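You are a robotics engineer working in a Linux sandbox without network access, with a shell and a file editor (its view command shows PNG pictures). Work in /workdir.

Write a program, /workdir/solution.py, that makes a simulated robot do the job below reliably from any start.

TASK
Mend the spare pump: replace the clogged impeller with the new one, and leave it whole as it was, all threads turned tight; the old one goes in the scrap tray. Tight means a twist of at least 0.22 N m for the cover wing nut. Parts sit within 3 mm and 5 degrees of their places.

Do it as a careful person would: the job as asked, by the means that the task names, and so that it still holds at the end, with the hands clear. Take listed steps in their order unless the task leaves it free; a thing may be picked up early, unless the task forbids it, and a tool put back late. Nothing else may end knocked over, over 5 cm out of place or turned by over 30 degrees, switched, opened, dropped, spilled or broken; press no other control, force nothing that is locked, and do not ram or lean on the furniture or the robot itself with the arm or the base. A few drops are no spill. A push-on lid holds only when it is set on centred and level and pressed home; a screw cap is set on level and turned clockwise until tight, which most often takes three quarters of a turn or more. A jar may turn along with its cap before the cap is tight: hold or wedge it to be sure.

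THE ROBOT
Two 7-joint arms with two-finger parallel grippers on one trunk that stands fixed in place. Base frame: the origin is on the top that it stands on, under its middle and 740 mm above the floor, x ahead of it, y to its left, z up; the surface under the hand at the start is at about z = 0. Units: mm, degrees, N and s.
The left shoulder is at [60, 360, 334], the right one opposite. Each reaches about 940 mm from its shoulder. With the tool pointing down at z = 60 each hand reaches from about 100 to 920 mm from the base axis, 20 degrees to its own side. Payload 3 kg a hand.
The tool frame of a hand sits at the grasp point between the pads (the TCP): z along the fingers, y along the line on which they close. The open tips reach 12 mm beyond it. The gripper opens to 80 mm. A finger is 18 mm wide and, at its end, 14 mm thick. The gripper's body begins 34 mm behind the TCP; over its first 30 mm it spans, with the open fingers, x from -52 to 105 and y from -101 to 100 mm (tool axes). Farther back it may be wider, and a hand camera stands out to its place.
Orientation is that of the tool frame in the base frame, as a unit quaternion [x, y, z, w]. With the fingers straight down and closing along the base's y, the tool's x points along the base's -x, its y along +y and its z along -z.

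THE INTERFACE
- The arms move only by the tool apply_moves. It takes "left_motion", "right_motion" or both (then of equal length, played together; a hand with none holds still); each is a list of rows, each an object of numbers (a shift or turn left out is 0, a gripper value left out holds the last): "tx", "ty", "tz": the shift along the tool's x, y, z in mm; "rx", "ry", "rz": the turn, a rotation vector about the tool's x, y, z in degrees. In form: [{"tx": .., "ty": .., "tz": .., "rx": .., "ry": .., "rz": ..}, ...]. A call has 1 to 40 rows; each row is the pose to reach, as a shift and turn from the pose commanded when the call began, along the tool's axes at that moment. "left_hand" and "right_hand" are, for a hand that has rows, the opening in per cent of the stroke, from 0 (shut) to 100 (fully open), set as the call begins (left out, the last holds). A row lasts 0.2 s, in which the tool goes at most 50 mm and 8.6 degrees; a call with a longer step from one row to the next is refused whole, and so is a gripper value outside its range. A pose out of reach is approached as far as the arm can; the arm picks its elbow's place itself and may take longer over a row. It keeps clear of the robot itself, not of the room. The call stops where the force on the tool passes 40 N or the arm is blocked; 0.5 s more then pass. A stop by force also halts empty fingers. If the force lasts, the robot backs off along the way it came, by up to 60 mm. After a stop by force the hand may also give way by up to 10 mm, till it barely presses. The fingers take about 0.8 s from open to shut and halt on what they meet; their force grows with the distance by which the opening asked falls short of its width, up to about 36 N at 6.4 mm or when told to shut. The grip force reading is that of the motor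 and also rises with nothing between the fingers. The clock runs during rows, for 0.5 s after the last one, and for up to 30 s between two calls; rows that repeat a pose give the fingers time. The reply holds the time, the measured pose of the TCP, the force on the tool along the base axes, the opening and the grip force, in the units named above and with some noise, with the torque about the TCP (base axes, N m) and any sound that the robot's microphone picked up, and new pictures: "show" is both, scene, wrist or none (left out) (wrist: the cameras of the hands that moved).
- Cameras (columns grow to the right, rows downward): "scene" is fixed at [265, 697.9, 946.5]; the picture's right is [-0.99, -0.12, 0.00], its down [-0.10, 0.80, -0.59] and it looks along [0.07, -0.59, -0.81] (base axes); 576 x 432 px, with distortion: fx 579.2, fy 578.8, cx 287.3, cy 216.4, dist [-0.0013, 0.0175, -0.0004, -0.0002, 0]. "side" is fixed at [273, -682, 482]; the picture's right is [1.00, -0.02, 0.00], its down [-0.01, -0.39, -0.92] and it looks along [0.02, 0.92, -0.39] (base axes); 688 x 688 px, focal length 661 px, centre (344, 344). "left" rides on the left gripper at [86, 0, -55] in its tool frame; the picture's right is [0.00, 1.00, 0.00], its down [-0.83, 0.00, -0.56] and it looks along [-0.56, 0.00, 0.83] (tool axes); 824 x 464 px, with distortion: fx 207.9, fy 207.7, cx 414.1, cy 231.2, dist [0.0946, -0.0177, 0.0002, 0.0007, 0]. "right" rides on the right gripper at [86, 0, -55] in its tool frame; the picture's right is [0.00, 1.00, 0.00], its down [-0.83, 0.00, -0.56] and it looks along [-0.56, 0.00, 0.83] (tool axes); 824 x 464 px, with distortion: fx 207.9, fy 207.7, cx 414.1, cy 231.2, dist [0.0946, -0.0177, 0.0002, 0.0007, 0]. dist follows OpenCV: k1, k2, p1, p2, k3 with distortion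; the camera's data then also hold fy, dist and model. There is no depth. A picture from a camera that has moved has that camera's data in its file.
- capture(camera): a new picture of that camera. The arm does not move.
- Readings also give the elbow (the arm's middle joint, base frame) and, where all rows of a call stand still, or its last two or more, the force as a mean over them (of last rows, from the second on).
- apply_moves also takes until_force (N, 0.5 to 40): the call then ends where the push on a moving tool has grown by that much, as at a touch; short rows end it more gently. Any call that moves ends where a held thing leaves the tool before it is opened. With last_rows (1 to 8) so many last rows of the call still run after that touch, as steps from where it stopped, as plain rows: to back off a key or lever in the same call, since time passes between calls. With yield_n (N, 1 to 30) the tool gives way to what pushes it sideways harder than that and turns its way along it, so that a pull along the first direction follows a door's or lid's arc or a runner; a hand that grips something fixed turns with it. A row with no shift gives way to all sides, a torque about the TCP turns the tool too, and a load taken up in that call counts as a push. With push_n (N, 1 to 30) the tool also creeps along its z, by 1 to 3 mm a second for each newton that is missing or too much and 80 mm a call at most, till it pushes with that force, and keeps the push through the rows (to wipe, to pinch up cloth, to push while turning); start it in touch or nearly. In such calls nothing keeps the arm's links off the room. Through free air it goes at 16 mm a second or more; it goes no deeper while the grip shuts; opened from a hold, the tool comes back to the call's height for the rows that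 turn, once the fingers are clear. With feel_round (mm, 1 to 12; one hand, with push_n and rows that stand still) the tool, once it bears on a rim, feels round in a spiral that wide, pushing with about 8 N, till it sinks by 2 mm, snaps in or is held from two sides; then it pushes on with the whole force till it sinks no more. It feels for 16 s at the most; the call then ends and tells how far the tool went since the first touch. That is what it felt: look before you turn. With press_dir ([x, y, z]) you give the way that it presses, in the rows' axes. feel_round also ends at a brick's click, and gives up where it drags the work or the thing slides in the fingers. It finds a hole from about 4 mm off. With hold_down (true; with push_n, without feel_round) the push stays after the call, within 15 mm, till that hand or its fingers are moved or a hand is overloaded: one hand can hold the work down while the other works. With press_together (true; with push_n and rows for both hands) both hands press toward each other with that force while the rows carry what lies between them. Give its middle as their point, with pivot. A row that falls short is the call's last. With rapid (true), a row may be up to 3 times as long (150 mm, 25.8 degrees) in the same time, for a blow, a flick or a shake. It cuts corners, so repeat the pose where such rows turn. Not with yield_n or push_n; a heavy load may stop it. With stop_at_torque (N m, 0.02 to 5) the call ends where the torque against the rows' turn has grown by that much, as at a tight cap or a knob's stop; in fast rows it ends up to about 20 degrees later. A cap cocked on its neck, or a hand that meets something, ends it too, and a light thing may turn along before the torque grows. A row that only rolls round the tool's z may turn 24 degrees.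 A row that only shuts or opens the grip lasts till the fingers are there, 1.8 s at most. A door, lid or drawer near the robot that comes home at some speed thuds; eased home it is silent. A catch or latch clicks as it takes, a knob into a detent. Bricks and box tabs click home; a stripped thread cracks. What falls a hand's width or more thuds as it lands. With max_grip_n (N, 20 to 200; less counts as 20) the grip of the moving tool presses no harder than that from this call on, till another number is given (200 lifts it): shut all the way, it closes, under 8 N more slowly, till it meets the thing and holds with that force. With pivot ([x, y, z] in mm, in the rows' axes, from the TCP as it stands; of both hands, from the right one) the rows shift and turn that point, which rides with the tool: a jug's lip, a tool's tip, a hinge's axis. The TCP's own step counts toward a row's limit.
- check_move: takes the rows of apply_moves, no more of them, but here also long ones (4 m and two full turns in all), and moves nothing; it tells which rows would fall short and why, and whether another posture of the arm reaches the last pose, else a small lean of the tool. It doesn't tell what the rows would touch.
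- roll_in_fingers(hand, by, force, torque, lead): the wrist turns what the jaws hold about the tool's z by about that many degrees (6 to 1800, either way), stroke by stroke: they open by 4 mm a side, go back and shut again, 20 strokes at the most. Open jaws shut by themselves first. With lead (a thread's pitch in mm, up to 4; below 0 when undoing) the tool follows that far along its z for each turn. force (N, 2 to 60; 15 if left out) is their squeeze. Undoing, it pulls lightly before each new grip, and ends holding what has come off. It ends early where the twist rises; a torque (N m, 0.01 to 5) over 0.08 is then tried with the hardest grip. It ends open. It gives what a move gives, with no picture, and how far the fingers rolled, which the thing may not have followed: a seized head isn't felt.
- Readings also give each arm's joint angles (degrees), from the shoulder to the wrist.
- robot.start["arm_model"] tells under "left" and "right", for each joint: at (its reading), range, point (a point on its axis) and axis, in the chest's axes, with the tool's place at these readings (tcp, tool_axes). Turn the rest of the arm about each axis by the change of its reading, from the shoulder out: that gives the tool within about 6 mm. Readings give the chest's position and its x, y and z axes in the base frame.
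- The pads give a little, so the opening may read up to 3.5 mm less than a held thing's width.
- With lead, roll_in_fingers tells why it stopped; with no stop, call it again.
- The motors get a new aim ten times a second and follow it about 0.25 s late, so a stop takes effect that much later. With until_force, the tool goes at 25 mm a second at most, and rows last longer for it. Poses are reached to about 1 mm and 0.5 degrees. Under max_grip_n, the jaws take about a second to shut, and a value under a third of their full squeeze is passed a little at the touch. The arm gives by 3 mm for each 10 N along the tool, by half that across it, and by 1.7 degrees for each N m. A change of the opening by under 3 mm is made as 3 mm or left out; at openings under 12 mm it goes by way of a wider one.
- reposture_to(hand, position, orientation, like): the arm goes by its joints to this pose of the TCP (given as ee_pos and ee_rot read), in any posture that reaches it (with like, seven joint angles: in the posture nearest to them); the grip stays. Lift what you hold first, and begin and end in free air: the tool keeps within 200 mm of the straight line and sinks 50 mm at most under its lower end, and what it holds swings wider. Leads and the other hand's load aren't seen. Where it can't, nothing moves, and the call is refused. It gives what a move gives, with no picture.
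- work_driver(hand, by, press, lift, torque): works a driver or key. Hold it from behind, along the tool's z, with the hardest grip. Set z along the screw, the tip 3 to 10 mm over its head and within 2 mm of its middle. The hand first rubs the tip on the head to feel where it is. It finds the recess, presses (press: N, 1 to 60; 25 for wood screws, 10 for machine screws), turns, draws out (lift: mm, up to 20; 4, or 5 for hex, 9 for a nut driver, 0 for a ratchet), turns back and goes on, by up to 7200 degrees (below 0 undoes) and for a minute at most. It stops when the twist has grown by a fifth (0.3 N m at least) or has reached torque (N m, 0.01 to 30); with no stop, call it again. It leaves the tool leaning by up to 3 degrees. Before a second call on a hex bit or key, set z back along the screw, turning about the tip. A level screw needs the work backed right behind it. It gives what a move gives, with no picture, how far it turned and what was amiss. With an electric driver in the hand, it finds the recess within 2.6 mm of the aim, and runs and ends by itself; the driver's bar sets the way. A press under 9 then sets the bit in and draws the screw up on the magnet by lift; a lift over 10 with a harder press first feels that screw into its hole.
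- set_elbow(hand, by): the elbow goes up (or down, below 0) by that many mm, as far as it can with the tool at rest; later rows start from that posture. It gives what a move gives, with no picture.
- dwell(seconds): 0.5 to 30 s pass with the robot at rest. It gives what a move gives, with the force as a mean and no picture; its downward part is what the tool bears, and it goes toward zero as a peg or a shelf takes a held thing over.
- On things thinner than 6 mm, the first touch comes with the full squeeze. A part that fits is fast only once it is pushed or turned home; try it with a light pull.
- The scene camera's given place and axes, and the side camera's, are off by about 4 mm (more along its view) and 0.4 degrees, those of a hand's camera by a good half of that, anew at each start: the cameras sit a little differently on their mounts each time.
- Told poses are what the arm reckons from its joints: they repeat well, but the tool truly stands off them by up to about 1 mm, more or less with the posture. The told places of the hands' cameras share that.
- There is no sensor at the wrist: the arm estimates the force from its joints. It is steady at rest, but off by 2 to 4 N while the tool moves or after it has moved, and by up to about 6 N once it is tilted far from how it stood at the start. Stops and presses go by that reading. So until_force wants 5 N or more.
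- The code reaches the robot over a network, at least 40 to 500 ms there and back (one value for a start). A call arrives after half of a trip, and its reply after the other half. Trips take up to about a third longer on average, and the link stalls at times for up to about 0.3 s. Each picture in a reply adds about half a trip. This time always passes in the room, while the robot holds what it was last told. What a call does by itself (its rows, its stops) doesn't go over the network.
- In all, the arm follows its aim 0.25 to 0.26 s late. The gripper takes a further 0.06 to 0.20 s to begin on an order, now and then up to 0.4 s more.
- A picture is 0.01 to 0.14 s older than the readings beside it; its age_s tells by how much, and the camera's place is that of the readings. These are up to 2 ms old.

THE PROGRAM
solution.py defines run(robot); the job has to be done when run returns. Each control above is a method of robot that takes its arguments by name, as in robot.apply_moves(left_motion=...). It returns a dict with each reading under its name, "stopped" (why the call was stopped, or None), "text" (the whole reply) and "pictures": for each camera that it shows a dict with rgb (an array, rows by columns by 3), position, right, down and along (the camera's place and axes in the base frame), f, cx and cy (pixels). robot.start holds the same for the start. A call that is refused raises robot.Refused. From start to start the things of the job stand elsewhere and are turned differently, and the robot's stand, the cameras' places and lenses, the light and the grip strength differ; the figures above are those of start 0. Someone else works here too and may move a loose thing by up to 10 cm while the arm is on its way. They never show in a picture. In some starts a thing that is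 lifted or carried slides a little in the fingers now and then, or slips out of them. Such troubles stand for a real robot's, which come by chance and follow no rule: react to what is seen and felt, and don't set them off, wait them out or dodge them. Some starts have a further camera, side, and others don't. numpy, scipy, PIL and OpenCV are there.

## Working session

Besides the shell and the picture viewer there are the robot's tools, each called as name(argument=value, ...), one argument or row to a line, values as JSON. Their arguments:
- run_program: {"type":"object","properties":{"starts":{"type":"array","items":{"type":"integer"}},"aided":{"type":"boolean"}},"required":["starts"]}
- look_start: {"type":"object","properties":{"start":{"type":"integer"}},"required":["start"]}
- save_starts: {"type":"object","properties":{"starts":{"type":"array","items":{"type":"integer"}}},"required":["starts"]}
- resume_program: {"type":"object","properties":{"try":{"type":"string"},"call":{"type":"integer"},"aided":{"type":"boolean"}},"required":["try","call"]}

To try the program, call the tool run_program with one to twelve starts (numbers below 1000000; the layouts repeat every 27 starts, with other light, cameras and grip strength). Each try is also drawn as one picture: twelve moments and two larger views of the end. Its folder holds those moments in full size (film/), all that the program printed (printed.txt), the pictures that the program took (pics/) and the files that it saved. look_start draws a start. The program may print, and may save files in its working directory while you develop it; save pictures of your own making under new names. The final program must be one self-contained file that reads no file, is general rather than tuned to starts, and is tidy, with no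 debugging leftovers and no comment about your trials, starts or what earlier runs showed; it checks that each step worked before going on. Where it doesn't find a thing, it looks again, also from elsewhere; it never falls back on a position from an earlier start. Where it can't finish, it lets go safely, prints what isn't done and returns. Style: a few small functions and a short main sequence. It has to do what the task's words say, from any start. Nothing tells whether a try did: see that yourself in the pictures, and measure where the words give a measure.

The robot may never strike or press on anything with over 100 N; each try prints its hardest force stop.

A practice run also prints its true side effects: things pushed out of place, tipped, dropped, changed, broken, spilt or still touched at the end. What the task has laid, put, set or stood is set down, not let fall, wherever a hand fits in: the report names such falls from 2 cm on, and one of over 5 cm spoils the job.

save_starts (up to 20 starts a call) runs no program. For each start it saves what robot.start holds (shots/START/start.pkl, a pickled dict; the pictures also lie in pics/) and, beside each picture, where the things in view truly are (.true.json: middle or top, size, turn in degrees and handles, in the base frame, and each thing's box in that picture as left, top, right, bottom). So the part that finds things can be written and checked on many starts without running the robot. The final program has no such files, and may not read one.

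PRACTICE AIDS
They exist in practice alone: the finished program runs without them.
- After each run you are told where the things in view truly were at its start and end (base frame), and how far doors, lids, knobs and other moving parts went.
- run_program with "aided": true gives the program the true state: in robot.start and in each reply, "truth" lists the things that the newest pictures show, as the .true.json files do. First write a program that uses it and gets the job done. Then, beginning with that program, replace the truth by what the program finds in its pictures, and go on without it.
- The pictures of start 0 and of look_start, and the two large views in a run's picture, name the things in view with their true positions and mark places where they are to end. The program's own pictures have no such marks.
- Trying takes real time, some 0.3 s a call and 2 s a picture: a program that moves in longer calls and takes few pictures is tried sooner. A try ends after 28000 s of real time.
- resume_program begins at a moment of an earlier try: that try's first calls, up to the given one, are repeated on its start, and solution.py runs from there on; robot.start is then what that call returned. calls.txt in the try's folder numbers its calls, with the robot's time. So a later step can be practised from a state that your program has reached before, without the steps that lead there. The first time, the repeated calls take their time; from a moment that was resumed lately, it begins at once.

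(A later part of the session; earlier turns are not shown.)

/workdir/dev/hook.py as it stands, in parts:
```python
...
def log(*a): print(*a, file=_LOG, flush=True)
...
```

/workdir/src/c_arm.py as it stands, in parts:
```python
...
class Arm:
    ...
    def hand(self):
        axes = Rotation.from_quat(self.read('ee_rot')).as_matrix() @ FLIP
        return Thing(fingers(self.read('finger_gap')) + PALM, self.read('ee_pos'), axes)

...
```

run_program(
  starts=[108,109,110,111,112,113,114,115],
  aided=true,
)

```text
start 108: the program ran to its end; ended at 881 s after 1029 calls; force stops 0; side effects: none; picture: runs/027_start108/film.png
truly, at the start (base frame, mm): new impeller middle [138.0, -53.0, 15.0], turned -27.0 degrees; pump cover middle [245.0, 150.0, 106.0], turned -90.0 degrees; shaft cap middle [245.0, 150.0, 105.0], turned -90.0 degrees; cover wing nut middle [245.0, 218.0, 105.0], turned -90.0 degrees; cover wing nut middle [245.0, 82.0, 105.0], turned -90.0 degrees; scrap top [307.0, -58.0, 4.0], turned -76.0 degrees; pump leaflet middle [567.0, 267.0, 133.0], turned -73.0 degrees; scrap tray middle [307.0, -58.0, 14.0], turned -76.0 degrees
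truly, at the end (base frame, mm): new impeller middle [244.0, 150.0, 81.0], turned -150.0 degrees; pump cover middle [245.0, 150.0, 106.0], turned -90.0 degrees; shaft cap middle [245.0, 150.0, 105.0], turned -104.0 degrees; cover wing nut middle [245.0, 218.0, 105.0], turned 131.0 degrees; cover wing nut middle [244.0, 82.0, 105.0], turned 130.0 degrees; clogged impeller middle [307.0, -58.0, 19.0], turned -90.0 degrees; scrap top [307.0, -58.0, 4.0], turned -76.0 degrees; spare pump body middle [258.0, 150.0, 53.0], turned -90.0 degrees; scrap tray middle [307.0, -58.0, 14.0], turned -76.0 degrees; penlight middle [190.0, -210.0, 11.0], turned 1.0 degrees; grease tub middle [30.0, -170.0, 35.0], turned -86.0 degrees; pump leaflet middle [567.0, 267.0, 133.0], turned -73.0 degrees
Trouble: a part slipped out of the fingers
Trouble: a part slipped out of the fingers

start 109: the program ran to its end; ended at 505 s after 433 calls; force stops 0; side effects: none; picture: runs/027_start109/film.png
truly, at the start (base frame, mm): new impeller middle [124.0, 36.0, 15.0], turned 54.0 degrees; pump cover middle [295.0, 200.0, 106.0], turned -90.0 degrees; cover wing nut middle [295.0, 268.0, 105.0], turned -90.0 degrees; cover wing nut middle [295.0, 132.0, 105.0], turned -90.0 degrees; scrap top [438.0, -15.0, 4.0], turned -92.0 degrees; scrap tray middle [438.0, -15.0, 14.0], turned -92.0 degrees; pump leaflet middle [622.0, 198.0, 133.0], turned -91.0 degrees; spare pump body middle [308.0, 200.0, 53.0], turned -90.0 degrees; penlight middle [240.0, -160.0, 11.0], turned 1.0 degrees
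truly, at the end (base frame, mm): new impeller middle [124.0, 36.0, 15.0], turned 54.0 degrees; pump cover middle [453.0, 74.0, 26.0], turned -72.0 degrees; shaft cap middle [295.0, 200.0, 105.0], turned -90.0 degrees; cover wing nut middle [219.0, 61.0, 11.0], turned 60.0 degrees; cover wing nut middle [259.0, 20.0, 11.0], turned -52.0 degrees; clogged impeller middle [295.0, 200.0, 81.0], turned -90.0 degrees; scrap top [438.0, -20.0, 4.0], turned -94.0 degrees; spare pump body middle [308.0, 200.0, 53.0], turned -90.0 degrees; pump leaflet middle [623.0, 198.0, 133.0], turned -90.0 degrees; scrap tray middle [438.0, -20.0, 14.0], turned -94.0 degrees
Trouble: a part slipped out of the fingers
Trouble: the cover is no longer in the fingers
Trouble: the pump can't be made out from here
Trouble: the pump can't be made out from here
Trouble: the pump can't be made out from here
Trouble: the pump can't be made out from here
Trouble: the pump can't be made out from here
Trouble: the pump can't be made out from here
Not done: remove cover
Not done: remove shaft cap
Not done: scrap clogged impeller
Not done: mount new impeller
Not done: press on shaft cap
Not done: mount cover
Not done: screw on wing nut
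Not done: screw on wing nut
Not done: tighten wing nut
Not done: tighten wing nut

start 110: the program ran to its end; ended at 788 s after 1003 calls; force stops 7, the hardest at 40 N; side effects: none; picture: runs/027_start110/film.png
truly, at the start (base frame, mm): new impeller middle [139.0, -84.0, 15.0], turned -174.0 degrees; pump cover middle [195.0, 150.0, 106.0], turned -90.0 degrees; shaft cap middle [195.0, 150.0, 105.0], turned -90.0 degrees; cover wing nut middle [195.0, 218.0, 105.0], turned -90.0 degrees; cover wing nut middle [195.0, 82.0, 105.0], turned -90.0 degrees; clogged impeller middle [195.0, 150.0, 81.0], turned -90.0 degrees; scrap top [260.0, -103.0, 4.0], turned -92.0 degrees; pump leaflet middle [522.0, 96.0, 133.0], turned -98.0 degrees
truly, at the end (base frame, mm): new impeller middle [195.0, 151.0, 81.0], turned 91.0 degrees; pump cover middle [195.0, 150.0, 106.0], turned -90.0 degrees; shaft cap middle [195.0, 150.0, 105.0], turned -87.0 degrees; cover wing nut middle [195.0, 218.0, 113.0], turned 173.0 degrees; cover wing nut middle [260.0, 21.0, 11.0], turned -90.0 degrees; clogged impeller middle [260.0, -101.0, 19.0], turned -136.0 degrees; scrap top [260.0, -102.0, 4.0], turned -92.0 degrees; spare pump body middle [208.0, 150.0, 53.0], turned -90.0 degrees; pump leaflet middle [522.0, 96.0, 133.0], turned -98.0 degrees
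Trouble: a part slipped out of the fingers
Trouble: a part slipped out of the fingers
Trouble: a part slipped out of the fingers
Trouble: stopped in row 4 (right hand): the force on the tool passed its limit at 40 N (the readings are from after the stop); the commanded pose is now the measured one
Trouble: stopped in row 14 (right hand): the force on the tool passed its limit at 40 N (the readings are from after the stop); the commanded pose is now the measured one
Trouble: stopped in row 4 (right hand): the force on the tool passed its limit at 40 N (the readings are from after the stop); the commanded pose is now the measured one
Trouble: stopped in row 14 (right hand): the force on the tool passed its limit at 40 N (the readings are from after the stop); the commanded pose is now the measured one
Trouble: stopped in row 4 (right hand): the force on the tool passed its limit at 40 N (the readings are from after the stop); the commanded pose is now the measured one
Trouble: stopped in row 4 (right hand): the force on the tool passed its limit at 40 N (the readings are from after the stop); the commanded pose is now the measured one
Trouble: stopped in row 4 (right hand): the force on the tool passed its limit at 40 N (the readings are from after the stop); the commanded pose is now the measured one
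Not done: screw on wing nut
Not done: screw on wing nut
Not done: tighten wing nut
Not done: tighten wing nut

start 111: the program ran to its end; ended at 1126 s after 1026 calls; force stops 0; side effects: none; picture: runs/027_start111/film.png
truly, at the start (base frame, mm): new impeller middle [223.0, -60.0, 15.0], turned -81.0 degrees; pump cover middle [295.0, 150.0, 106.0], turned -90.0 degrees; shaft cap middle [295.0, 150.0, 105.0], turned -90.0 degrees; cover wing nut middle [295.0, 218.0, 105.0], turned -90.0 degrees; cover wing nut middle [295.0, 82.0, 105.0], turned -90.0 degrees; scrap top [427.0, -68.0, 4.0], turned -85.0 degrees; scrap tray middle [427.0, -68.0, 14.0], turned -85.0 degrees; pump leaflet middle [648.0, 115.0, 133.0], turned -84.0 degrees; spare pump body middle [308.0, 150.0, 53.0], turned -90.0 degrees; penlight middle [240.0, -210.0, 11.0], turned 1.0 degrees
truly, at the end (base frame, mm): new impeller middle [295.0, 150.0, 81.0], turned -90.0 degrees; pump cover middle [295.0, 151.0, 106.0], turned -90.0 degrees; shaft cap middle [294.0, 150.0, 105.0], turned -86.0 degrees; cover wing nut middle [295.0, 218.0, 105.0], turned 146.0 degrees; cover wing nut middle [294.0, 82.0, 105.0], turned -38.0 degrees; clogged impeller middle [428.0, -68.0, 19.0], turned -135.0 degrees; scrap top [427.0, -68.0, 4.0], turned -85.0 degrees; spare pump body middle [308.0, 150.0, 53.0], turned -90.0 degrees; scrap tray middle [427.0, -68.0, 14.0], turned -85.0 degrees; pump leaflet middle [648.0, 115.0, 133.0], turned -84.0 degrees; penlight middle [240.0, -210.0, 11.0], turned 1.0 degrees; grease tub middle [80.0, -170.0, 35.0], turned -86.0 degrees
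Trouble: a part slipped out of the fingers
Trouble: a part slipped out of the fingers
Trouble: the new impeller is nowhere to be seen
Trouble: the wing nut is not where it was

start 112: the program ran to its end; ended at 666 s after 896 calls; force stops 6, the hardest at 82 N; side effects: none; picture: runs/027_start112/film.png
truly, at the start (base frame, mm): new impeller middle [218.0, 48.0, 15.0], turned -136.0 degrees; pump cover middle [245.0, 200.0, 106.0], turned -90.0 degrees; shaft cap middle [245.0, 200.0, 105.0], turned -90.0 degrees; cover wing nut middle [245.0, 268.0, 105.0], turned -90.0 degrees; cover wing nut middle [245.0, 132.0, 105.0], turned -90.0 degrees; scrap top [345.0, -30.0, 4.0], turned -90.0 degrees; pump leaflet middle [577.0, 207.0, 133.0], turned -75.0 degrees; scrap tray middle [345.0, -30.0, 14.0], turned -90.0 degrees; spare pump body middle [258.0, 200.0, 53.0], turned -90.0 degrees
truly, at the end (base frame, mm): new impeller middle [245.0, 200.0, 81.0], turned -150.0 degrees; pump cover middle [245.0, 200.0, 106.0], turned -90.0 degrees; shaft cap middle [245.0, 200.0, 105.0], turned -89.0 degrees; cover wing nut middle [243.0, 96.0, 11.0], turned -29.0 degrees; cover wing nut middle [420.0, -139.0, 11.0], turned 89.0 degrees; clogged impeller middle [346.0, -29.0, 19.0], turned -90.0 degrees; scrap top [345.0, -30.0, 4.0], turned -90.0 degrees; spare pump body middle [258.0, 200.0, 53.0], turned -90.0 degrees; scrap tray middle [345.0, -30.0, 14.0], turned -90.0 degrees; penlight middle [190.0, -160.0, 11.0], turned 1.0 degrees; grease tub middle [30.0, -120.0, 35.0], turned -86.0 degrees; pump leaflet middle [577.0, 207.0, 133.0], turned -75.0 degrees
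Trouble: a part slipped out of the fingers
Trouble: the wing nut is not to be seen on the pump
Trouble: a part slipped out of the fingers
Trouble: the wing nut has slid in the fingers
Trouble: a part slipped out of the fingers
Trouble: stopped in row 4 (right hand): the force on the tool passed its limit at 40 N (the readings are from after the stop); the commanded pose is now the measured one
Trouble: stopped in row 4 (right hand): the force on the tool passed its limit at 40 N (the readings are from after the stop); the commanded pose is now the measured one
Trouble: stopped in row 4 (right hand): the force on the tool passed its limit at 40 N (the readings are from after the stop); the commanded pose is now the measured one
Trouble: stopped in row 4 (right hand): the force on the tool passed its limit at 40 N (the readings are from after the stop); the commanded pose is now the measured one
Trouble: stopped in row 4 (right hand): the force on the tool passed its limit at 82 N (the readings are from after the stop); the commanded pose is now the measured one
Trouble: stopped in row 4 (right hand): the force on the tool passed its limit at 40 N (the readings are from after the stop); the commanded pose is now the measured one
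Not done: screw on wing nut
Not done: screw on wing nut
Not done: tighten wing nut
Not done: tighten wing nut

start 113: the program ran to its end; ended at 897 s after 1131 calls; force stops 0; side effects: none; picture: runs/027_start113/film.png
truly, at the start (base frame, mm): new impeller middle [239.0, 53.0, 15.0], turned 13.0 degrees; pump cover middle [295.0, 200.0, 106.0], turned -90.0 degrees; shaft cap middle [295.0, 200.0, 105.0], turned -90.0 degrees; cover wing nut middle [295.0, 268.0, 105.0], turned -90.0 degrees; cover wing nut middle [295.0, 132.0, 105.0], turned -90.0 degrees; scrap top [409.0, -72.0, 4.0], turned -106.0 degrees; pump leaflet middle [532.0, 278.0, 133.0], turned -94.0 degrees; scrap tray middle [409.0, -72.0, 14.0], turned -106.0 degrees
truly, at the end (base frame, mm): new impeller middle [294.0, 200.0, 81.0], turned 20.0 degrees; pump cover middle [295.0, 200.0, 106.0], turned -90.0 degrees; shaft cap middle [295.0, 200.0, 105.0], turned -91.0 degrees; cover wing nut middle [234.0, -20.0, 7.0], turned -96.0 degrees; cover wing nut middle [300.0, -59.0, 11.0], turned -60.0 degrees; clogged impeller middle [410.0, -72.0, 19.0], turned -93.0 degrees; scrap top [409.0, -72.0, 4.0], turned -106.0 degrees; spare pump body middle [308.0, 200.0, 53.0], turned -90.0 degrees; scrap tray middle [409.0, -72.0, 14.0], turned -106.0 degrees; pump leaflet middle [532.0, 278.0, 133.0], turned -94.0 degrees; penlight middle [240.0, -160.0, 11.0], turned 1.0 degrees; grease tub middle [80.0, -120.0, 35.0], turned -86.0 degrees
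Trouble: a part slipped out of the fingers
Trouble: a part slipped out of the fingers
Trouble: a part slipped out of the fingers
Trouble: a part slipped out of the fingers
Trouble: a part slipped out of the fingers
Trouble: the wing nut is not to be seen on the pump
Trouble: the wing nut is nowhere to be seen
Trouble: the wing nut is nowhere to be seen
Trouble: the wing nut is not to be seen on the pump
Trouble: the wing nut is nowhere to be seen
Trouble: the wing nut is not to be seen on the pump
Trouble: the wing nut is nowhere to be seen
Not done: screw on wing nut
Not done: screw on wing nut
Not done: tighten wing nut
Not done: tighten wing nut

start 114: the program ran to its end; ended at 903 s after 934 calls; force stops 9, the hardest at 53 N; side effects: none; picture: runs/027_start114/film.png
truly, at the start (base frame, mm): new impeller middle [248.0, 4.0, 15.0], turned -107.0 degrees; pump cover middle [295.0, 200.0, 106.0], turned -90.0 degrees; shaft cap middle [295.0, 200.0, 105.0], turned -90.0 degrees; cover wing nut middle [295.0, 268.0, 105.0], turned -90.0 degrees; cover wing nut middle [295.0, 132.0, 105.0], turned -90.0 degrees; scrap top [472.0, -35.0, 4.0], turned -76.0 degrees; pump leaflet middle [579.0, 325.0, 133.0], turned -92.0 degrees; scrap tray middle [472.0, -35.0, 14.0], turned -76.0 degrees
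truly, at the end (base frame, mm): new impeller middle [295.0, 200.0, 81.0], turned -90.0 degrees; pump cover middle [294.0, 200.0, 106.0], turned -90.0 degrees; shaft cap middle [295.0, 200.0, 105.0], turned -90.0 degrees; cover wing nut middle [295.0, 268.0, 105.0], turned 175.0 degrees; cover wing nut middle [298.0, 147.0, 105.0], turned -47.0 degrees; clogged impeller middle [472.0, -34.0, 19.0], turned -89.0 degrees; scrap top [472.0, -34.0, 4.0], turned -76.0 degrees; spare pump body middle [308.0, 200.0, 53.0], turned -90.0 degrees; pump leaflet middle [579.0, 325.0, 133.0], turned -92.0 degrees; scrap tray middle [472.0, -34.0, 14.0], turned -76.0 degrees
Trouble: a part slipped out of the fingers
Trouble: a part slipped out of the fingers
Trouble: a part slipped out of the fingers
Trouble: stopped in row 4 (right hand): the force on the tool passed its limit at 40 N (the readings are from after the stop); the commanded pose is now the measured one
Trouble: a part slipped out of the fingers
Trouble: stopped in row 4 (right hand): the force on the tool passed its limit at 41 N (the readings are from after the stop); the commanded pose is now the measured one
Trouble: stopped in row 4 (right hand): the force on the tool passed its limit at 53 N (the readings are from after the stop); the commanded pose is now the measured one
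Trouble: stopped in row 4 (right hand): the force on the tool passed its limit at 48 N (the readings are from after the stop); the commanded pose is now the measured one
Trouble: stopped in row 4 (right hand): the force on the tool passed its limit at 40 N (the readings are from after the stop); the commanded pose is now the measured one
Trouble: stopped in row 4 (right hand): the force on the tool passed its limit at 40 N (the readings are from after the stop); the commanded pose is now the measured one
Trouble: stopped in row 4 (right hand): the force on the tool passed its limit at 40 N (the readings are from after the stop); the commanded pose is now the measured one
Trouble: stopped in row 4 (right hand): the force on the tool passed its limit at 40 N (the readings are from after the stop); the commanded pose is now the measured one
Trouble: stopped in row 7 (right hand): the force on the tool passed its limit at 40 N (the readings are from after the stop); the commanded pose is now the measured one
Not done: screw on wing nut
Not done: tighten wing nut
Not done: tighten wing nut

start 115: the program ran to its end; ended at 646 s after 624 calls; force stops 0; side effects: none; picture: runs/027_start115/film.png
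truly, at the start (base frame, mm): new impeller middle [119.0, -11.0, 15.0], turned -34.0 degrees; pump cover middle [195.0, 200.0, 106.0], turned -90.0 degrees; shaft cap middle [195.0, 200.0, 105.0], turned -90.0 degrees; cover wing nut middle [195.0, 268.0, 105.0], turned -90.0 degrees; cover wing nut middle [195.0, 132.0, 105.0], turned -90.0 degrees; clogged impeller middle [195.0, 200.0, 81.0], turned -90.0 degrees; scrap top [272.0, 10.0, 4.0], turned -96.0 degrees; pump leaflet middle [557.0, 267.0, 133.0], turned -79.0 degrees; scrap tray middle [272.0, 10.0, 14.0], turned -96.0 degrees
truly, at the end (base frame, mm): new impeller middle [387.0, -132.0, 25.0], turned -113.0 degrees; pump cover middle [420.0, -59.0, 26.0], turned -88.0 degrees; shaft cap middle [339.0, -180.0, 8.0], turned -90.0 degrees; cover wing nut middle [320.0, -120.0, 11.0], turned -87.0 degrees; cover wing nut middle [320.0, 121.0, 11.0], turned -59.0 degrees; clogged impeller middle [272.0, 11.0, 19.0], turned -143.0 degrees; scrap top [272.0, 9.0, 4.0], turned -96.0 degrees; scrap tray middle [272.0, 9.0, 14.0], turned -96.0 degrees; penlight middle [140.0, -160.0, 11.0], turned 1.0 degrees
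Trouble: a part slipped out of the fingers
Trouble: a part slipped out of the fingers
Trouble: the new impeller is not where it was
Trouble: the new impeller is not where it was
Trouble: the new impeller is not where it was
Trouble: the new impeller is not where it was
Trouble: the new impeller is not where it was
Trouble: the new impeller is not where it was
Trouble: the new impeller is not where it was
Not done: mount new impeller
Not done: press on shaft cap
Not done: mount cover
Not done: screw on wing nut
Not done: screw on wing nut
Not done: tighten wing nut
Not done: tighten wing nut
```

```bash
cd /workdir; cat > dr.sh <<'E'
#!/bin/bash
for d in runs/$1_*; do echo "== ${d#runs/}"; awk '/DROP/{n=6; sub(/ +DROP /,""); sub(/ from hand.*rel pump/,""); printf "%s %s", last, $0; f=1; m=""} /^#/{last=$1} f&&/MOVED/{x=$0; sub(/.*-> \[/,"",y); split($0,a,"->"); split(a[2],b,"|"); m=b[1]} /SAY/{if(f){print " =>" m; f=0} else {sub(/ +SAY Trouble: /,""); print "     " last, substr($0,1,60)}}' $d/log.txt | sed -E 's/ +/ /g; s/\. / /g; s/\.\]/]/g; s/\[ /[/g' | uniq -f1 -c | sed -E 's/^ +1 //'; done
E
chmod +x dr.sh; ./dr.sh 027
```

```text
== 027_start108
#76 wing nut in set_down>travel>go [155 -150.5 88.3] => [400 0 11] y30 t0 z[0.0, 23.0] 
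#358 cover in watch_pump>travel>go [164.6 -162.1 180 ] => [442 -5 18] y62 t73 z[-4.0, 40.0] 
== 027_start109
 #185 a part slipped out of the fingers
 #190 the cover is no longer in the fingers
      6  #200 the pump can't be made out from here
 #232 SAY Not done: remove cover
 #232 SAY Not done: remove shaft cap
 #232 SAY Not done: scrap clogged impeller
 #232 SAY Not done: mount new impeller
 #232 SAY Not done: press on shaft cap
 #232 SAY Not done: mount cover
      2  #232 SAY Not done: screw on wing nut
      2  #232 SAY Not done: tighten wing nut
== 027_start110
#212 shaft cap in set_down>travel>go [88.4 -132.1 300 ] => [283 18 8] y-81 t0 z[0.0, 16.0] 
#290 new impeller in set_down>travel>go [364.5 -410.8 264.2] => [559 -257 15] y113 t0 z[0.0, 30.0] 
#402 wing nut in watch_pump>travel>go [0.6 68.1 144.3] => [195 218 113] y175 t0 z[101.0, 124.0] 
 #441 stopped in row 4 (right hand): the force on the tool passed 
 #473 stopped in row 14 (right hand): the force on the tool passed
 #482 stopped in row 4 (right hand): the force on the tool passed 
 #515 stopped in row 14 (right hand): the force on the tool passed
      3  #524 stopped in row 4 (right hand): the force on the tool passed 
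      2  #545 SAY Not done: screw on wing nut
      2  #545 SAY Not done: tighten wing nut
== 027_start111
#231 new impeller in watch_pump>travel>go [2.6 -0.2 179 ] => [295 150 81] y-90 t0 z[66.0, 96.0] 
#251 new impeller in mount>put_on>go [-0 -1 137.2] => [294 150 81] y-90 t0 z[66.0, 96.0] 
 #292 the new impeller is nowhere to be seen
 #381 the wing nut is not where it was
== 027_start112
#157 wing nut in set_down>travel>go [154.7 -310.7 179.4] => [445 -285 11] y-77 t0 z[0.0, 23.0] 
 #168 the wing nut is not to be seen on the pump
#216 wing nut in set_down>travel>go [118.5 -386.7 178.4] => [363 -188 11] y29 t0 z[0.0, 23.0] 
 #426 the wing nut has slid in the fingers
#442 wing nut in watch_pump>travel>go [-2.9 -102.6 179.5] => [243 96 11] y-29 t0 z[0.0, 23.0] 
      6  #455 stopped in row 4 (right hand): the force on the tool passed 
      2  #492 SAY Not done: screw on wing nut
      2  #492 SAY Not done: tighten wing nut
== 027_start113
#164 wing nut in lay_aside>set_down>push [5.2 -198.3 20.6] => [300 2 11] y-88 t0 z[0.0, 23.0] 
#212 cover in lay_aside>set_down>push [266.1 -277.8 47.2] => [560 -79 26] y-89 t0 z[0.0, 51.0] 
#241 cover in set_down>travel>go [266.2 -307.1 180.4] => [560 -115 26] y-81 t0 z[0.0, 51.0] 
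#339 new impeller in watch_pump>travel>go [-1 0.7 159.7] => [295 200 81] y32 t0 z[66.0, 96.0] 
#438 wing nut in watch_pump>travel>go [-94 -220 80.4] => [234 -20 7] y-96 t119 z[-6.0, 20.0] 
 #450 the wing nut is not to be seen on the pump
      2  #485 the wing nut is nowhere to be seen
 #530 the wing nut is not to be seen on the pump
 #565 the wing nut is nowhere to be seen
 #574 the wing nut is not to be seen on the pump
 #613 the wing nut is nowhere to be seen
      2  #615 SAY Not done: screw on wing nut
      2  #615 SAY Not done: tighten wing nut
== 027_start114
#81 wing nut in lay_aside>set_down>go [66 -139.2 22.4] => [360 63 11] y90 t0 z[0.0, 23.0] 
#103 wing nut in set_down>travel>go [-30.4 -126.4 179.3] => [266 73 11] y71 t0 z[0.0, 23.0] 
#203 wing nut in set_down>travel>go [0.4 -68.4 179.9] => [295 132 113] y-60 t0 z[101.0, 124.0] 
 #215 stopped in row 4 (right hand): the force on the tool passed 
#352 cover in watch_pump>travel>go [126.2 -436.1 112.6] => [424 -286 25] y-47 t0 z[14.0, 37.0] 
      7  #433 stopped in row 4 (right hand): the force on the tool passed 
 #503 stopped in row 7 (right hand): the force on the tool passed 
 #505 SAY Not done: screw on wing nut
      2  #505 SAY Not done: tighten wing nut
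== 027_start115
#216 clogged impeller in set_down>travel>go [77.1 -189.8 79.4] => [272 10 19] y-88 t0 z[4.0, 34.0] 
#268 new impeller in set_down>travel>go [196.5 -317.5 179.8] => [387 -132 25] y-113 t17 z[-4.0, 54.0] 
      7  #281 the new impeller is not where it was
 #343 SAY Not done: mount new impeller
 #343 SAY Not done: press on shaft cap
 #343 SAY Not done: mount cover
      2  #343 SAY Not done: screw on wing nut
      2  #343 SAY Not done: tighten wing nut
```

```bash
cd /workdir; ls; wc -l src/*; cat build.sh; cat dr.sh; cat lg.sh
```

```text
build.sh
cap.sh
dev
dr.sh
lg.sh
mv.sh
pics
roommap.py
runs
shots
show.sh
solution.py
src
start0
sub.py
t1.py
t10.py
t11.py
t12.py
t13.py
t2.py
t3.py
t4.py
t5.py
t6.py
t7.py
t8.py
t9.py
tools.py
v
vt.py
  360 src/a_vision.py
   39 src/b_parts.py
  125 src/c_arm.py
  580 src/d_job.py
 1104 total
#!/bin/bash
cd /workdir; cat src/a_vision.py src/b_parts.py src/c_arm.py src/d_job.py > solution.py
[ "$1" = final ] || cat dev/hook.py "$@" >> solution.py
python3 -c "import ast;ast.parse(open('solution.py').read())" && wc -l solution.py
#!/bin/bash
for d in runs/$1_*; do echo "== ${d#runs/}"; awk '/DROP/{n=6; sub(/ +DROP /,""); sub(/ from hand.*rel pump/,""); printf "%s %s", last, $0; f=1; m=""} /^#/{last=$1} f&&/MOVED/{x=$0; sub(/.*-> \[/,"",y); split($0,a,"->"); split(a[2],b,"|"); m=b[1]} /SAY/{if(f){print " =>" m; f=0} else {sub(/ +SAY Trouble: /,""); print "     " last, substr($0,1,60)}}' $d/log.txt | sed -E 's/ +/ /g; s/\. / /g; s/\.\]/]/g; s/\[ /[/g' | uniq -f1 -c | sed -E 's/^ +1 //'; done
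#!/bin/bash
# lg.sh run from to : compact log
awk -v a=${2:-0} -v b=${3:-99999} '/^#/{n=substr($1,2)+0} n>=a&&n<=b' runs/$1/log.txt | sed -E "s/ t=0\.[0-9]//; s/ tilt=0(\.[0-9])?( |$)/ /g; s/\(right hand\)|\(left hand\)//; s/stopped in row/row/; s/, /,/g; s/ +/ /g" | cut -c1-${W:-170}
```

```bash
cd /workdir; cat src/a_vision.py src/b_parts.py
```

```text
"""Mends the spare pump: takes it apart, swaps the impeller and builds it up again.

Every part is a small solid model whose edges are fitted to the pictures of a hand camera.
Lengths are in mm and angles in degrees, in the base frame; a yaw turns anticlockwise seen from above.
"""
from functools import cached_property

import cv2
import numpy as np
from scipy import ndimage
from scipy.spatial.transform import Rotation


# ---------------------------------------------------------------- solids

def spin(vector):
    return Rotation.from_rotvec(vector, degrees=True).as_matrix()


def turn(yaw):
    return spin([0, 0, yaw])


def attitude(yaw, lean=0):
    """Axes of a hand that leans round the line on which its fingers close."""
    return turn(yaw) @ spin([0, lean, 0])


def up(z):
    return np.array([0.0, 0.0, z])


def fold(angle, near, period):
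    """The angle, shifted by whole periods to lie nearest to another."""
    return near + (angle - near + period / 2) % period - period / 2


def grid(*ranges):
    return np.stack(np.meshgrid(*ranges, indexing='ij'), -1).astype(float)


def line(a, b):
    return np.linspace(a, b, int(np.clip(np.linalg.norm(b - a) / 2, 1, 25)) + 1)


class Tube:
    """Upright cylinder, hollow if it has a bore. Only sharp solids have edges to look for."""

    def __init__(self, radius, z0, z1, bore=0.0, at=(0, 0), sharp=True):
        self.radius, self.z0, self.z1, self.bore, self.sharp = radius, z0, z1, bore, sharp
        self.at = np.array([*at, 0.0])

    def holds(self, points, margin):
        r = np.hypot(points[..., 0] - self.at[0], points[..., 1] - self.at[1])
        return ((r < self.radius + margin) & (r >= self.bore - margin * (self.bore > 0))
                & (points[..., 2] > self.z0 - margin) & (points[..., 2] < self.z1 + margin))

    def edges(self, eye):
        curves = []
        for r in filter(None, (self.radius, self.bore)):
            a = np.linspace(0, 2 * np.pi, int(np.clip(3 * r, 20, 90)))
            curves += [self.at + up(z) + r * np.c_[np.cos(a), np.sin(a), 0 * a] for z in (self.z0, self.z1)]
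        x, y, _ = eye - self.at
        if np.hypot(x, y) > 1.2 * self.radius:
            for a in np.arctan2(y, x) + np.arccos(self.radius / np.hypot(x, y)) * np.array([-1, 1]):
                foot = self.at + self.radius * np.array([np.cos(a), np.sin(a), 0])
                curves.append(line(foot + up(self.z0), foot + up(self.z1)))
        return curves


class Plate:
    """Convex outline (x, z; anticlockwise), thickened along y and turned about the origin."""

    def __init__(self, outline, y, yaw=0, sharp=True):
        self.outline, self.y, self.axes, self.sharp = np.array(outline, float), sorted(y), turn(yaw), sharp
        sides = np.roll(self.outline, -1, 0) - self.outline
        self.out = sides[:, ::-1] * [1, -1] / np.linalg.norm(sides, axis=1, keepdims=True)

    def holds(self, points, margin):
        p = points @ self.axes
        inside = (p[..., 1] > self.y[0] - margin) & (p[..., 1] < self.y[1] + margin)
        inside[inside] = (p[inside][:, ::2] @ self.out.T < (self.outline * self.out).sum(1) + margin).all(1)
        return inside

    def edges(self, eye):
        front, back = (np.insert(self.outline, 1, y, axis=1) @ self.axes.T for y in self.y)
        pairs = [*zip(front, back), *zip(front, np.roll(front, 1, 0)), *zip(back, np.roll(back, 1, 0))]
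        return [line(a, b) for a, b in pairs]


def box(x, y, z, yaw=0, sharp=True):
    return Plate([(x[0], z[0]), (x[1], z[0]), (x[1], z[1]), (x[0], z[1])], y, yaw, sharp)


class Thing:
    """Solids at a pose."""

    def __init__(self, shape, pos=(0, 0, 0), axes=np.eye(3)):
        self.shape, self.pos, self.axes = shape, np.array(pos, float), axes

    @property
    def yaw(self):
        return np.degrees(np.arctan2(self.axes[1, 0], self.axes[0, 0]))

    @property
    def tilt(self):
        return np.degrees(np.arccos(np.clip(self.axes[2, 2], -1, 1)))

    def world(self, points):
        return points @ self.axes.T + self.pos

    def local(self, points):
        return (points - self.pos) @ self.axes

    def holds(self, points, margin=0.0):
        local = self.local(points)
        return np.any([solid.holds(local, margin) for solid in self.shape], 0)

    def outline(self):
        return self.world(np.vstack([curve for solid in self.shape if solid.sharp for curve in solid.edges(up(1))]))

    def edges(self, view, others):
        """Middles and directions of the pieces of edge that the view can see, in the thing's frame."""
        points, ways = [], []
        for solid in filter(lambda s: s.sharp, self.shape):
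            curves = solid.edges(self.local(view.eye))
            middle = np.vstack([(c[1:] + c[:-1]) / 2 for c in curves])
            way = np.vstack([np.diff(c, axis=0) for c in curves])
            free = ~np.any([s.holds(middle, 0.3) & (s is not solid) for s in self.shape], 0)
            points.append(middle[free])
            ways.append(way[free] / np.linalg.norm(way[free], axis=1, keepdims=True))
        points, ways = np.vstack(points), np.vstack(ways)
        world = self.world(points)
        rays = world[:, None] + (view.eye - world)[:, None] * np.linspace(0.06, 0.9, 50)[:, None] ** 2
        keep = view.sees(world) & ~self.holds(rays, -0.25).any(1)
        for other in (view.hand, *others):
            keep[keep] = ~other.holds(rays[keep], 1.0).any(1)
        return points[keep], ways[keep]


def fingers(gap):
    return [box((-10, 10), (side * (gap / 2 + inner), side * (gap / 2 + outer)), z) for side in (1, -1)
            for inner, outer, z in ((0, 15, (-12, 8)), (0, 22, (8, 18)), (4, 29, (18, 34)))]


SHOULDER = np.array([60, 360])
PALM = [box((-32, 32), (-102, 102), (34, 150))]
BRACKETS = [box((-108, -32), (-18, 18), (34, 110)), box((32, 54), (-30, 30), (40, 110))]


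# ---------------------------------------------------------------- seeing

def sample(image, uv):
    flat = uv.reshape(-1, 2).astype(np.float32)
    values = cv2.remap(image, np.resize(flat, (len(flat) // 1000 + 1, 1000, 2)), None, cv2.INTER_LINEAR)
    return values.reshape(-1, *image.shape[2:])[:len(flat)].reshape(uv.shape[:-1] + image.shape[2:])


class Camera:
    """What is learnt about a hand camera: how far it sits off its told pose, and how it shows the bench."""

    def __init__(self):
        self.mount, self.wood = np.zeros(6), None


class View:
    """A picture from a hand camera. The hand's frame is upright, with the camera toward its -x."""

    def __init__(self, picture, camera, hand):
        self.picture, self.camera, self.hand = picture, camera, hand
        self.told = np.array([picture[k] for k in ('right', 'down', 'along')])
        self.image = cv2.GaussianBlur(picture['rgb'].astype(np.float32) / 255, (0, 0), 0.6)
        if camera.wood is None:
            bench = grid(range(100, 500, 10), range(-350, 350, 10), [0])
            camera.wood = np.median(sample(self.image, self.project(bench[self.sees(bench)])), 0)

    @property
    def eye(self):
        return self.picture['position'] + self.camera.mount[:3] @ self.told

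    def local(self, points):
        return (points - self.eye) @ (spin(self.camera.mount[3:]) @ self.told).T

    def project(self, points):
        p, lens = self.local(points), self.picture
        x, y = (p[..., k] / np.maximum(p[..., 2], 1) for k in (0, 1))
        k1, k2, p1, p2, k3 = lens['dist']
        r2 = np.minimum(x * x + y * y, 4.5)
        gain = 1 + r2 * (k1 + r2 * (k2 + r2 * k3))
        return np.stack([lens['cx'] + lens['f'] * (x * gain + 2 * p1 * x * y + p2 * (r2 + 2 * x * x)),
                         lens['cy'] + lens['fy'] * (y * gain + 2 * p2 * x * y + p1 * (r2 + 2 * y * y))], -1)

    def sees(self, points):
        uv = self.project(points)
        return ((uv > 4) & (uv < np.array(self.image.shape[1::-1]) - 5)).all(-1) & (self.local(points)[..., 2] > 20)

    @cached_property
    def colours(self):
        """Masks of the colours that matter, judged against the bench's wood."""
        red, light, blue = np.moveaxis(np.log((self.image + 0.02) / (self.camera.wood + 0.02)), -1, 0)
        red, blue = red - light, blue - light
        rough = cv2.blur(np.abs(light - cv2.blur(light, (7, 7))), (9, 9)) > 0.04
        masks = {'wood': (np.abs(red) < 0.11) & (np.abs(blue) < 0.12) & (light > -0.9) & (light < 0.35),
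                 'teal': (red < -0.3) & (blue > 0.1), 'red': red > 0.35, 'brass': (blue < -0.14) & (red < 0.3),
                 'black': (light < -0.7) & (blue > 0.13) & (red > -0.32),
                 'mud': (red > 0.02) & (red < 0.25) & (np.abs(blue) < 0.14) & rough}
        return {name: mask.astype(np.float32) for name, mask in masks.items()}

    @cached_property
    def unhidden(self):
        mask = np.ones(self.image.shape[:2], np.float32)
        for solid in self.hand.shape:
            points = Thing([solid], self.hand.pos, self.hand.axes).outline()
            uv = self.project(points[self.local(points)[:, 2] > 20])
            cv2.fillConvexPoly(mask, cv2.convexHull(uv.astype(np.int32)), 0)
        return cv2.erode(mask, np.ones((9, 9)))

    def shows(self, colour, points):
        """For each point: whether it shows the colour, and whether it is in sight at all."""
        uv = self.project(points)
        seen = sample(self.unhidden, uv) * (self.local(points)[..., 2] > 20)
        return sample(self.colours[colour], uv) * seen, seen


def normals(view, points, ways):
    along = view.project(points + 0.5 * ways) - view.project(points)
    return along[:, ::-1] * [1, -1] / (np.linalg.norm(along, axis=1, keepdims=True) + 1e-9)


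def slide(thing, view, others, span):
    """Shifts the thing over its top to where its edges meet the strongest ones in the picture."""
    points, ways = thing.edges(view, others)
    if len(points):
        points, shifts = thing.world(points), grid(*[np.linspace(-span, span, 19)] * 2, [0]).reshape(-1, 3)
        uv, normal = view.project(points + shifts[:, None]), normals(view, points, ways @ thing.axes.T)
        slope = np.linalg.norm(sample(view.image, uv + normal) - sample(view.image, uv - normal), axis=-1)
        thing.pos = thing.pos + shifts[np.sqrt(slope).mean(1).argmax()]


def match(view, points, ways, reach):
    """For each piece of edge: where the picture has an edge near it, across which way, and how clear."""
    uv, normal = view.project(points), normals(view, points, ways)
    along = normal[:, ::-1] * [-1, 1]
    steps = np.arange(-2 * reach - 1.5, 2 * reach + 1.6, 0.5)
    strip = uv[:, None] + steps[:, None] * normal[:, None]
    profile = sum(sample(view.image, strip + k * along[:, None]) for k in (-1, 0, 1)) / 3
    slope = np.linalg.norm(profile[:, 2:] - profile[:, :-2], axis=-1)
    left, mid, right = slope[:, :-2], slope[:, 1:-1], slope[:, 2:]
    merit = np.sqrt(mid) * ((mid >= left) & (mid > right)) * np.exp(-0.5 * (steps[2:-2] / reach) ** 2)
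    best = np.arange(len(uv)), merit.argmax(1)
    bend = np.minimum(left[best] - 2 * mid[best] + right[best], -1e-6)
    offset = steps[2:-2][best[1]] + 0.25 * np.clip((left[best] - right[best]) / bend, -1, 1)
    clear = np.clip((mid[best] / np.sqrt(profile.mean((1, 2)) + 1e-3) - 0.012) / 0.04, 0, 1) * (merit[best] > 0)
    return uv + offset[:, None] * normal, normal, clear


def fit(thing, views, slack, others=(), frame=np.eye(3), reaches=(4, 2, 1.2, 1), calibrate=False):
    """Moves the thing till its edges lie on those in the views, and returns the share of them that do.

    slack tells how freely it shifts along and turns about the axes of the frame; up to 0.1 it is only play,
    which counts for the score and is then taken back.
    """
    pos, axes, camera = thing.pos, thing.axes, views[0].camera
    x = np.r_[np.zeros(6), camera.mount if calibrate else []]
    sigma = np.maximum(np.r_[slack, 2.5, 2.5, 5, 0.25, 0.25, 0.25][:len(x)], 0.003)

    def place(x):
        thing.pos, thing.axes = pos + frame @ x[:3], spin(frame @ x[3:6]) @ axes
        if calibrate:
            camera.mount = x[6:]

    def misses(x):
        place(x)
        return np.concatenate([((v.project(thing.world(p)) - uv) * normal).sum(1) for v, p, uv, normal, _ in found])

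    for reach in reaches:
        place(x)
        pieces = [(view, *thing.edges(view, others)) for view in views]
        found = [(v, p, *match(v, thing.world(p), w @ thing.axes.T, reach)) for v, p, w in pieces if len(p) > 8]
        if not found:
            return 0.0
        clear = np.concatenate([f[-1] for f in found])
        for scale in (1.0, 0.5, 0.5):
            miss = misses(x)
            weight = np.sqrt(clear / (1 + (miss / (scale * reach)) ** 2))
            slopes = np.array([(misses(x + 0.01 * e) - miss) / 0.01 for e in np.eye(len(x))]).T
            x = x - np.linalg.lstsq(np.vstack([slopes * weight[:, None], np.diag(1 / sigma)]),
                                    np.r_[miss * weight, x / sigma], rcond=None)[0]
    score = np.mean(clear * (np.abs(misses(x)) < 1.0))
    place(x * (sigma > 0.1))
    return score


def blobs(views, part, count=3):
    """The likeliest places on the bench for a part: patches of its colour and size with wood round them."""
    points = grid(np.arange(-40, 680, 2.5), np.arange(-640, 640, 2.5), [part.level])[:, :, 0]
    shown, seen = np.sum([view.shows(part.colour, points) for view in views], 0)
    share = shown / np.maximum(seen, 1)
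    wood = np.max([view.shows('wood', points)[0] for view in views], 0)
    size = part.radius / 2.5
    heat = ndimage.gaussian_filter(share, 0.55 * size) - ndimage.gaussian_filter(share, 1.25 * size)
    peaks = heat == ndimage.maximum_filter(heat, int(2 * size) + 3)
    heat *= ndimage.gaussian_filter(wood, 1.5 * size + 8) ** 2
    peaks &= heat > 0.015
    return points[peaks][np.argsort(-heat[peaks])[:count]] - up(part.level)


def footprint(view, colour, place, height):
    """Middle, yaw and sides (the long one first) of a box of this colour and height at a place."""
    points = place + grid(range(-130, 131, 2), range(-130, 131, 2), [0])[:, :, 0]
    foot, top = (ndimage.binary_fill_holes(view.shows(colour, points + up(z))[0] > 0.5) for z in (0, height))
    labels = ndimage.label(foot & top)[0]
    (x, y), sides, yaw = cv2.minAreaRect(points[labels == labels[65, 65]][:, :2].astype(np.float32))
    return np.array([x, y, 0]), yaw + 90 * (sides[1] > sides[0]), np.sort(sides)[::-1]


class Room:
    """Whatever stands on the bench: all space through which no view has seen the wood or the red tray."""
    CELL, CORNER, SIZE = 6, np.array([-60, -660, 9]), np.array([135, 221, 24])

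    def __init__(self):
        self.cells = self.CORNER + self.CELL * grid(*map(range, self.SIZE))
        self.filled = np.ones(self.SIZE, bool)
        self.on_bench, self.from_tall = np.ones(self.SIZE[1], bool), np.zeros(self.SIZE[:2])

    def carve(self, view):
        cells = self.cells[self.filled]
        self.filled[self.filled] = view.shows('wood', cells)[0] + view.shows('red', cells)[0] < 0.7

    def survey(self, pump):
        """Takes any wide thing ahead of the robot, but for the pump, to be tall and to lean back."""
        foot, places = ndimage.binary_closing(self.filled[..., 0], iterations=2), self.cells[:, :, 0, :2]
        self.on_bench = ndimage.binary_opening(~foot, np.ones((20, 10))).any(0)
        foot &= self.on_bench & (places[..., 0] > 300) & (np.linalg.norm(places - pump.pos[:2], axis=-1) > 110)
        tall = np.logical_or.accumulate(ndimage.binary_opening(foot, np.ones((10, 10))), 0)
        tall[-1] = True
        self.from_tall = ndimage.distance_transform_edt(~tall)

    def read(self, field, points):
        index = np.moveaxis((points - self.CORNER) / self.CELL, -1, 0)
        return self.CELL * ndimage.map_coordinates(field, index[:field.ndim], order=1, mode='nearest')

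    def is_low(self, start, end):
        """Whether these ways of the hand keep away from all that is taller than the pump."""
        return self.read(self.from_tall, np.linspace(start, end, 12)).min(0) > 125

    def distances(self, things, spare):
        """A function that tells how far points lie from all that stands there, with these things and but for one."""
        filled = ndimage.binary_opening(self.filled, np.ones((2, 2, 1)))
        filled[~ndimage.binary_dilation(filled[..., 0] & self.on_bench, iterations=8), 1:] = False
        filled[self.from_tall < 2] = True
        filled[np.linalg.norm(np.abs(self.cells[:, :, 0, :2]) - SHOULDER, axis=-1) < 135] = True
        if spare.host == 'bench':
            filled[np.linalg.norm(self.cells[:, :, 0, :2] - spare.pos[:2], axis=-1) < spare.radius + 12] = False
        for thing in things:
            index = np.round((thing.outline() - self.CORNER) / self.CELL).astype(int)
            filled[tuple(np.clip(index, 0, self.SIZE - 1).T)] = True
        filled = np.logical_or.accumulate(filled[..., ::-1], 2)[..., ::-1]
        field = ndimage.distance_transform_edt(~filled) - ndimage.distance_transform_edt(filled) - 0.5
        return lambda points: self.read(field, points)


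# ---------------------------------------------------------------- the things of the job

def cover_shape(z):
    lugs = [box((-11.9, 11.9), (50, 81.4), (z + 6, z + 14), yaw) for yaw in (0, 180)]
    return [Tube(55.75, z + 6, z + 14), Tube(18.9, z + 14, z + 51, 14.2)] + lugs


CASING = [Tube(55.75, 55, 86, 42.7), Tube(50, 4, 66, sharp=False), box((-73.8, 73.8), (-73.8, 73.8), (0, 7))] + [
    solid for yaw in (0, 180) for solid in (box((-11.1, 11.1), (50, 78.5), (71, 86), yaw),
                                            box((50, 105), (-15, 15), (57, 87), yaw, sharp=False),
                                            box((45, 72), (-24, 24), (15, 50), yaw, sharp=False))]
OPEN_PUMP = CASING + [Tube(4.9, 66, 104.3), Tube(3.9, 86, 104.1, at=(0, 68)), Tube(3.9, 86, 104.1, at=(0, -68))]
CLOSED_PUMP = CASING + cover_shape(80)
WING = [(6.5, 0), (8, 0), (19.1, 13.4), (19.1, 18.3), (17.1, 22), (11, 22), (6.5, 11)]
NUT = [Tube(8.4, 0, 10.7, 4.1), Plate(WING, (-1.9, 1.9)), Plate(WING, (-1.9, 1.9), 180)]
IMPELLER = [Tube(35.9, 0, 3), Tube(10.9, 3, 29.9, 5.3)] + [
    box((10, 34.9), (-5.35, -2.85), (3, 11.6), yaw) for yaw in range(0, 360, 60)]
TRAY = [box((-long, long), (wide - 3, wide), (0, 27.5), yaw + half)
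        for long, wide, yaw in ((74.5, 59.5, 0), (59.5, 74.5, 90)) for half in (0, 180)]


class Part(Thing):
    """A thing to be found: a patch of colour of some radius at some level, alike after a turn by its period.

    It is gripped at a height over its foot, where it has a width. On the pump its foot lies at its seat.
    Its host is the pump, the tray, 'bench' or 'hand', or None while its place is not known.
    """

    def __init__(self, name, shape, colour, radius, level, period, grip=0, width=0, opening=0, seat=(0, 0, 0)):
        super().__init__(shape)
        self.name, self.colour, self.radius, self.level, self.period = name, colour, radius, level, period
        self.grip, self.width, self.opening, self.seat = grip, width, opening, np.array(seat, float)
        self.host, self.sought = None, 1

    def hold(self, axes):
        """Where a hand with these axes has to be to grip the part."""
        return self.pos + up(self.grip - 6 + 8 * abs(axes[2, 0])) + 6 * axes[:, 2]
```

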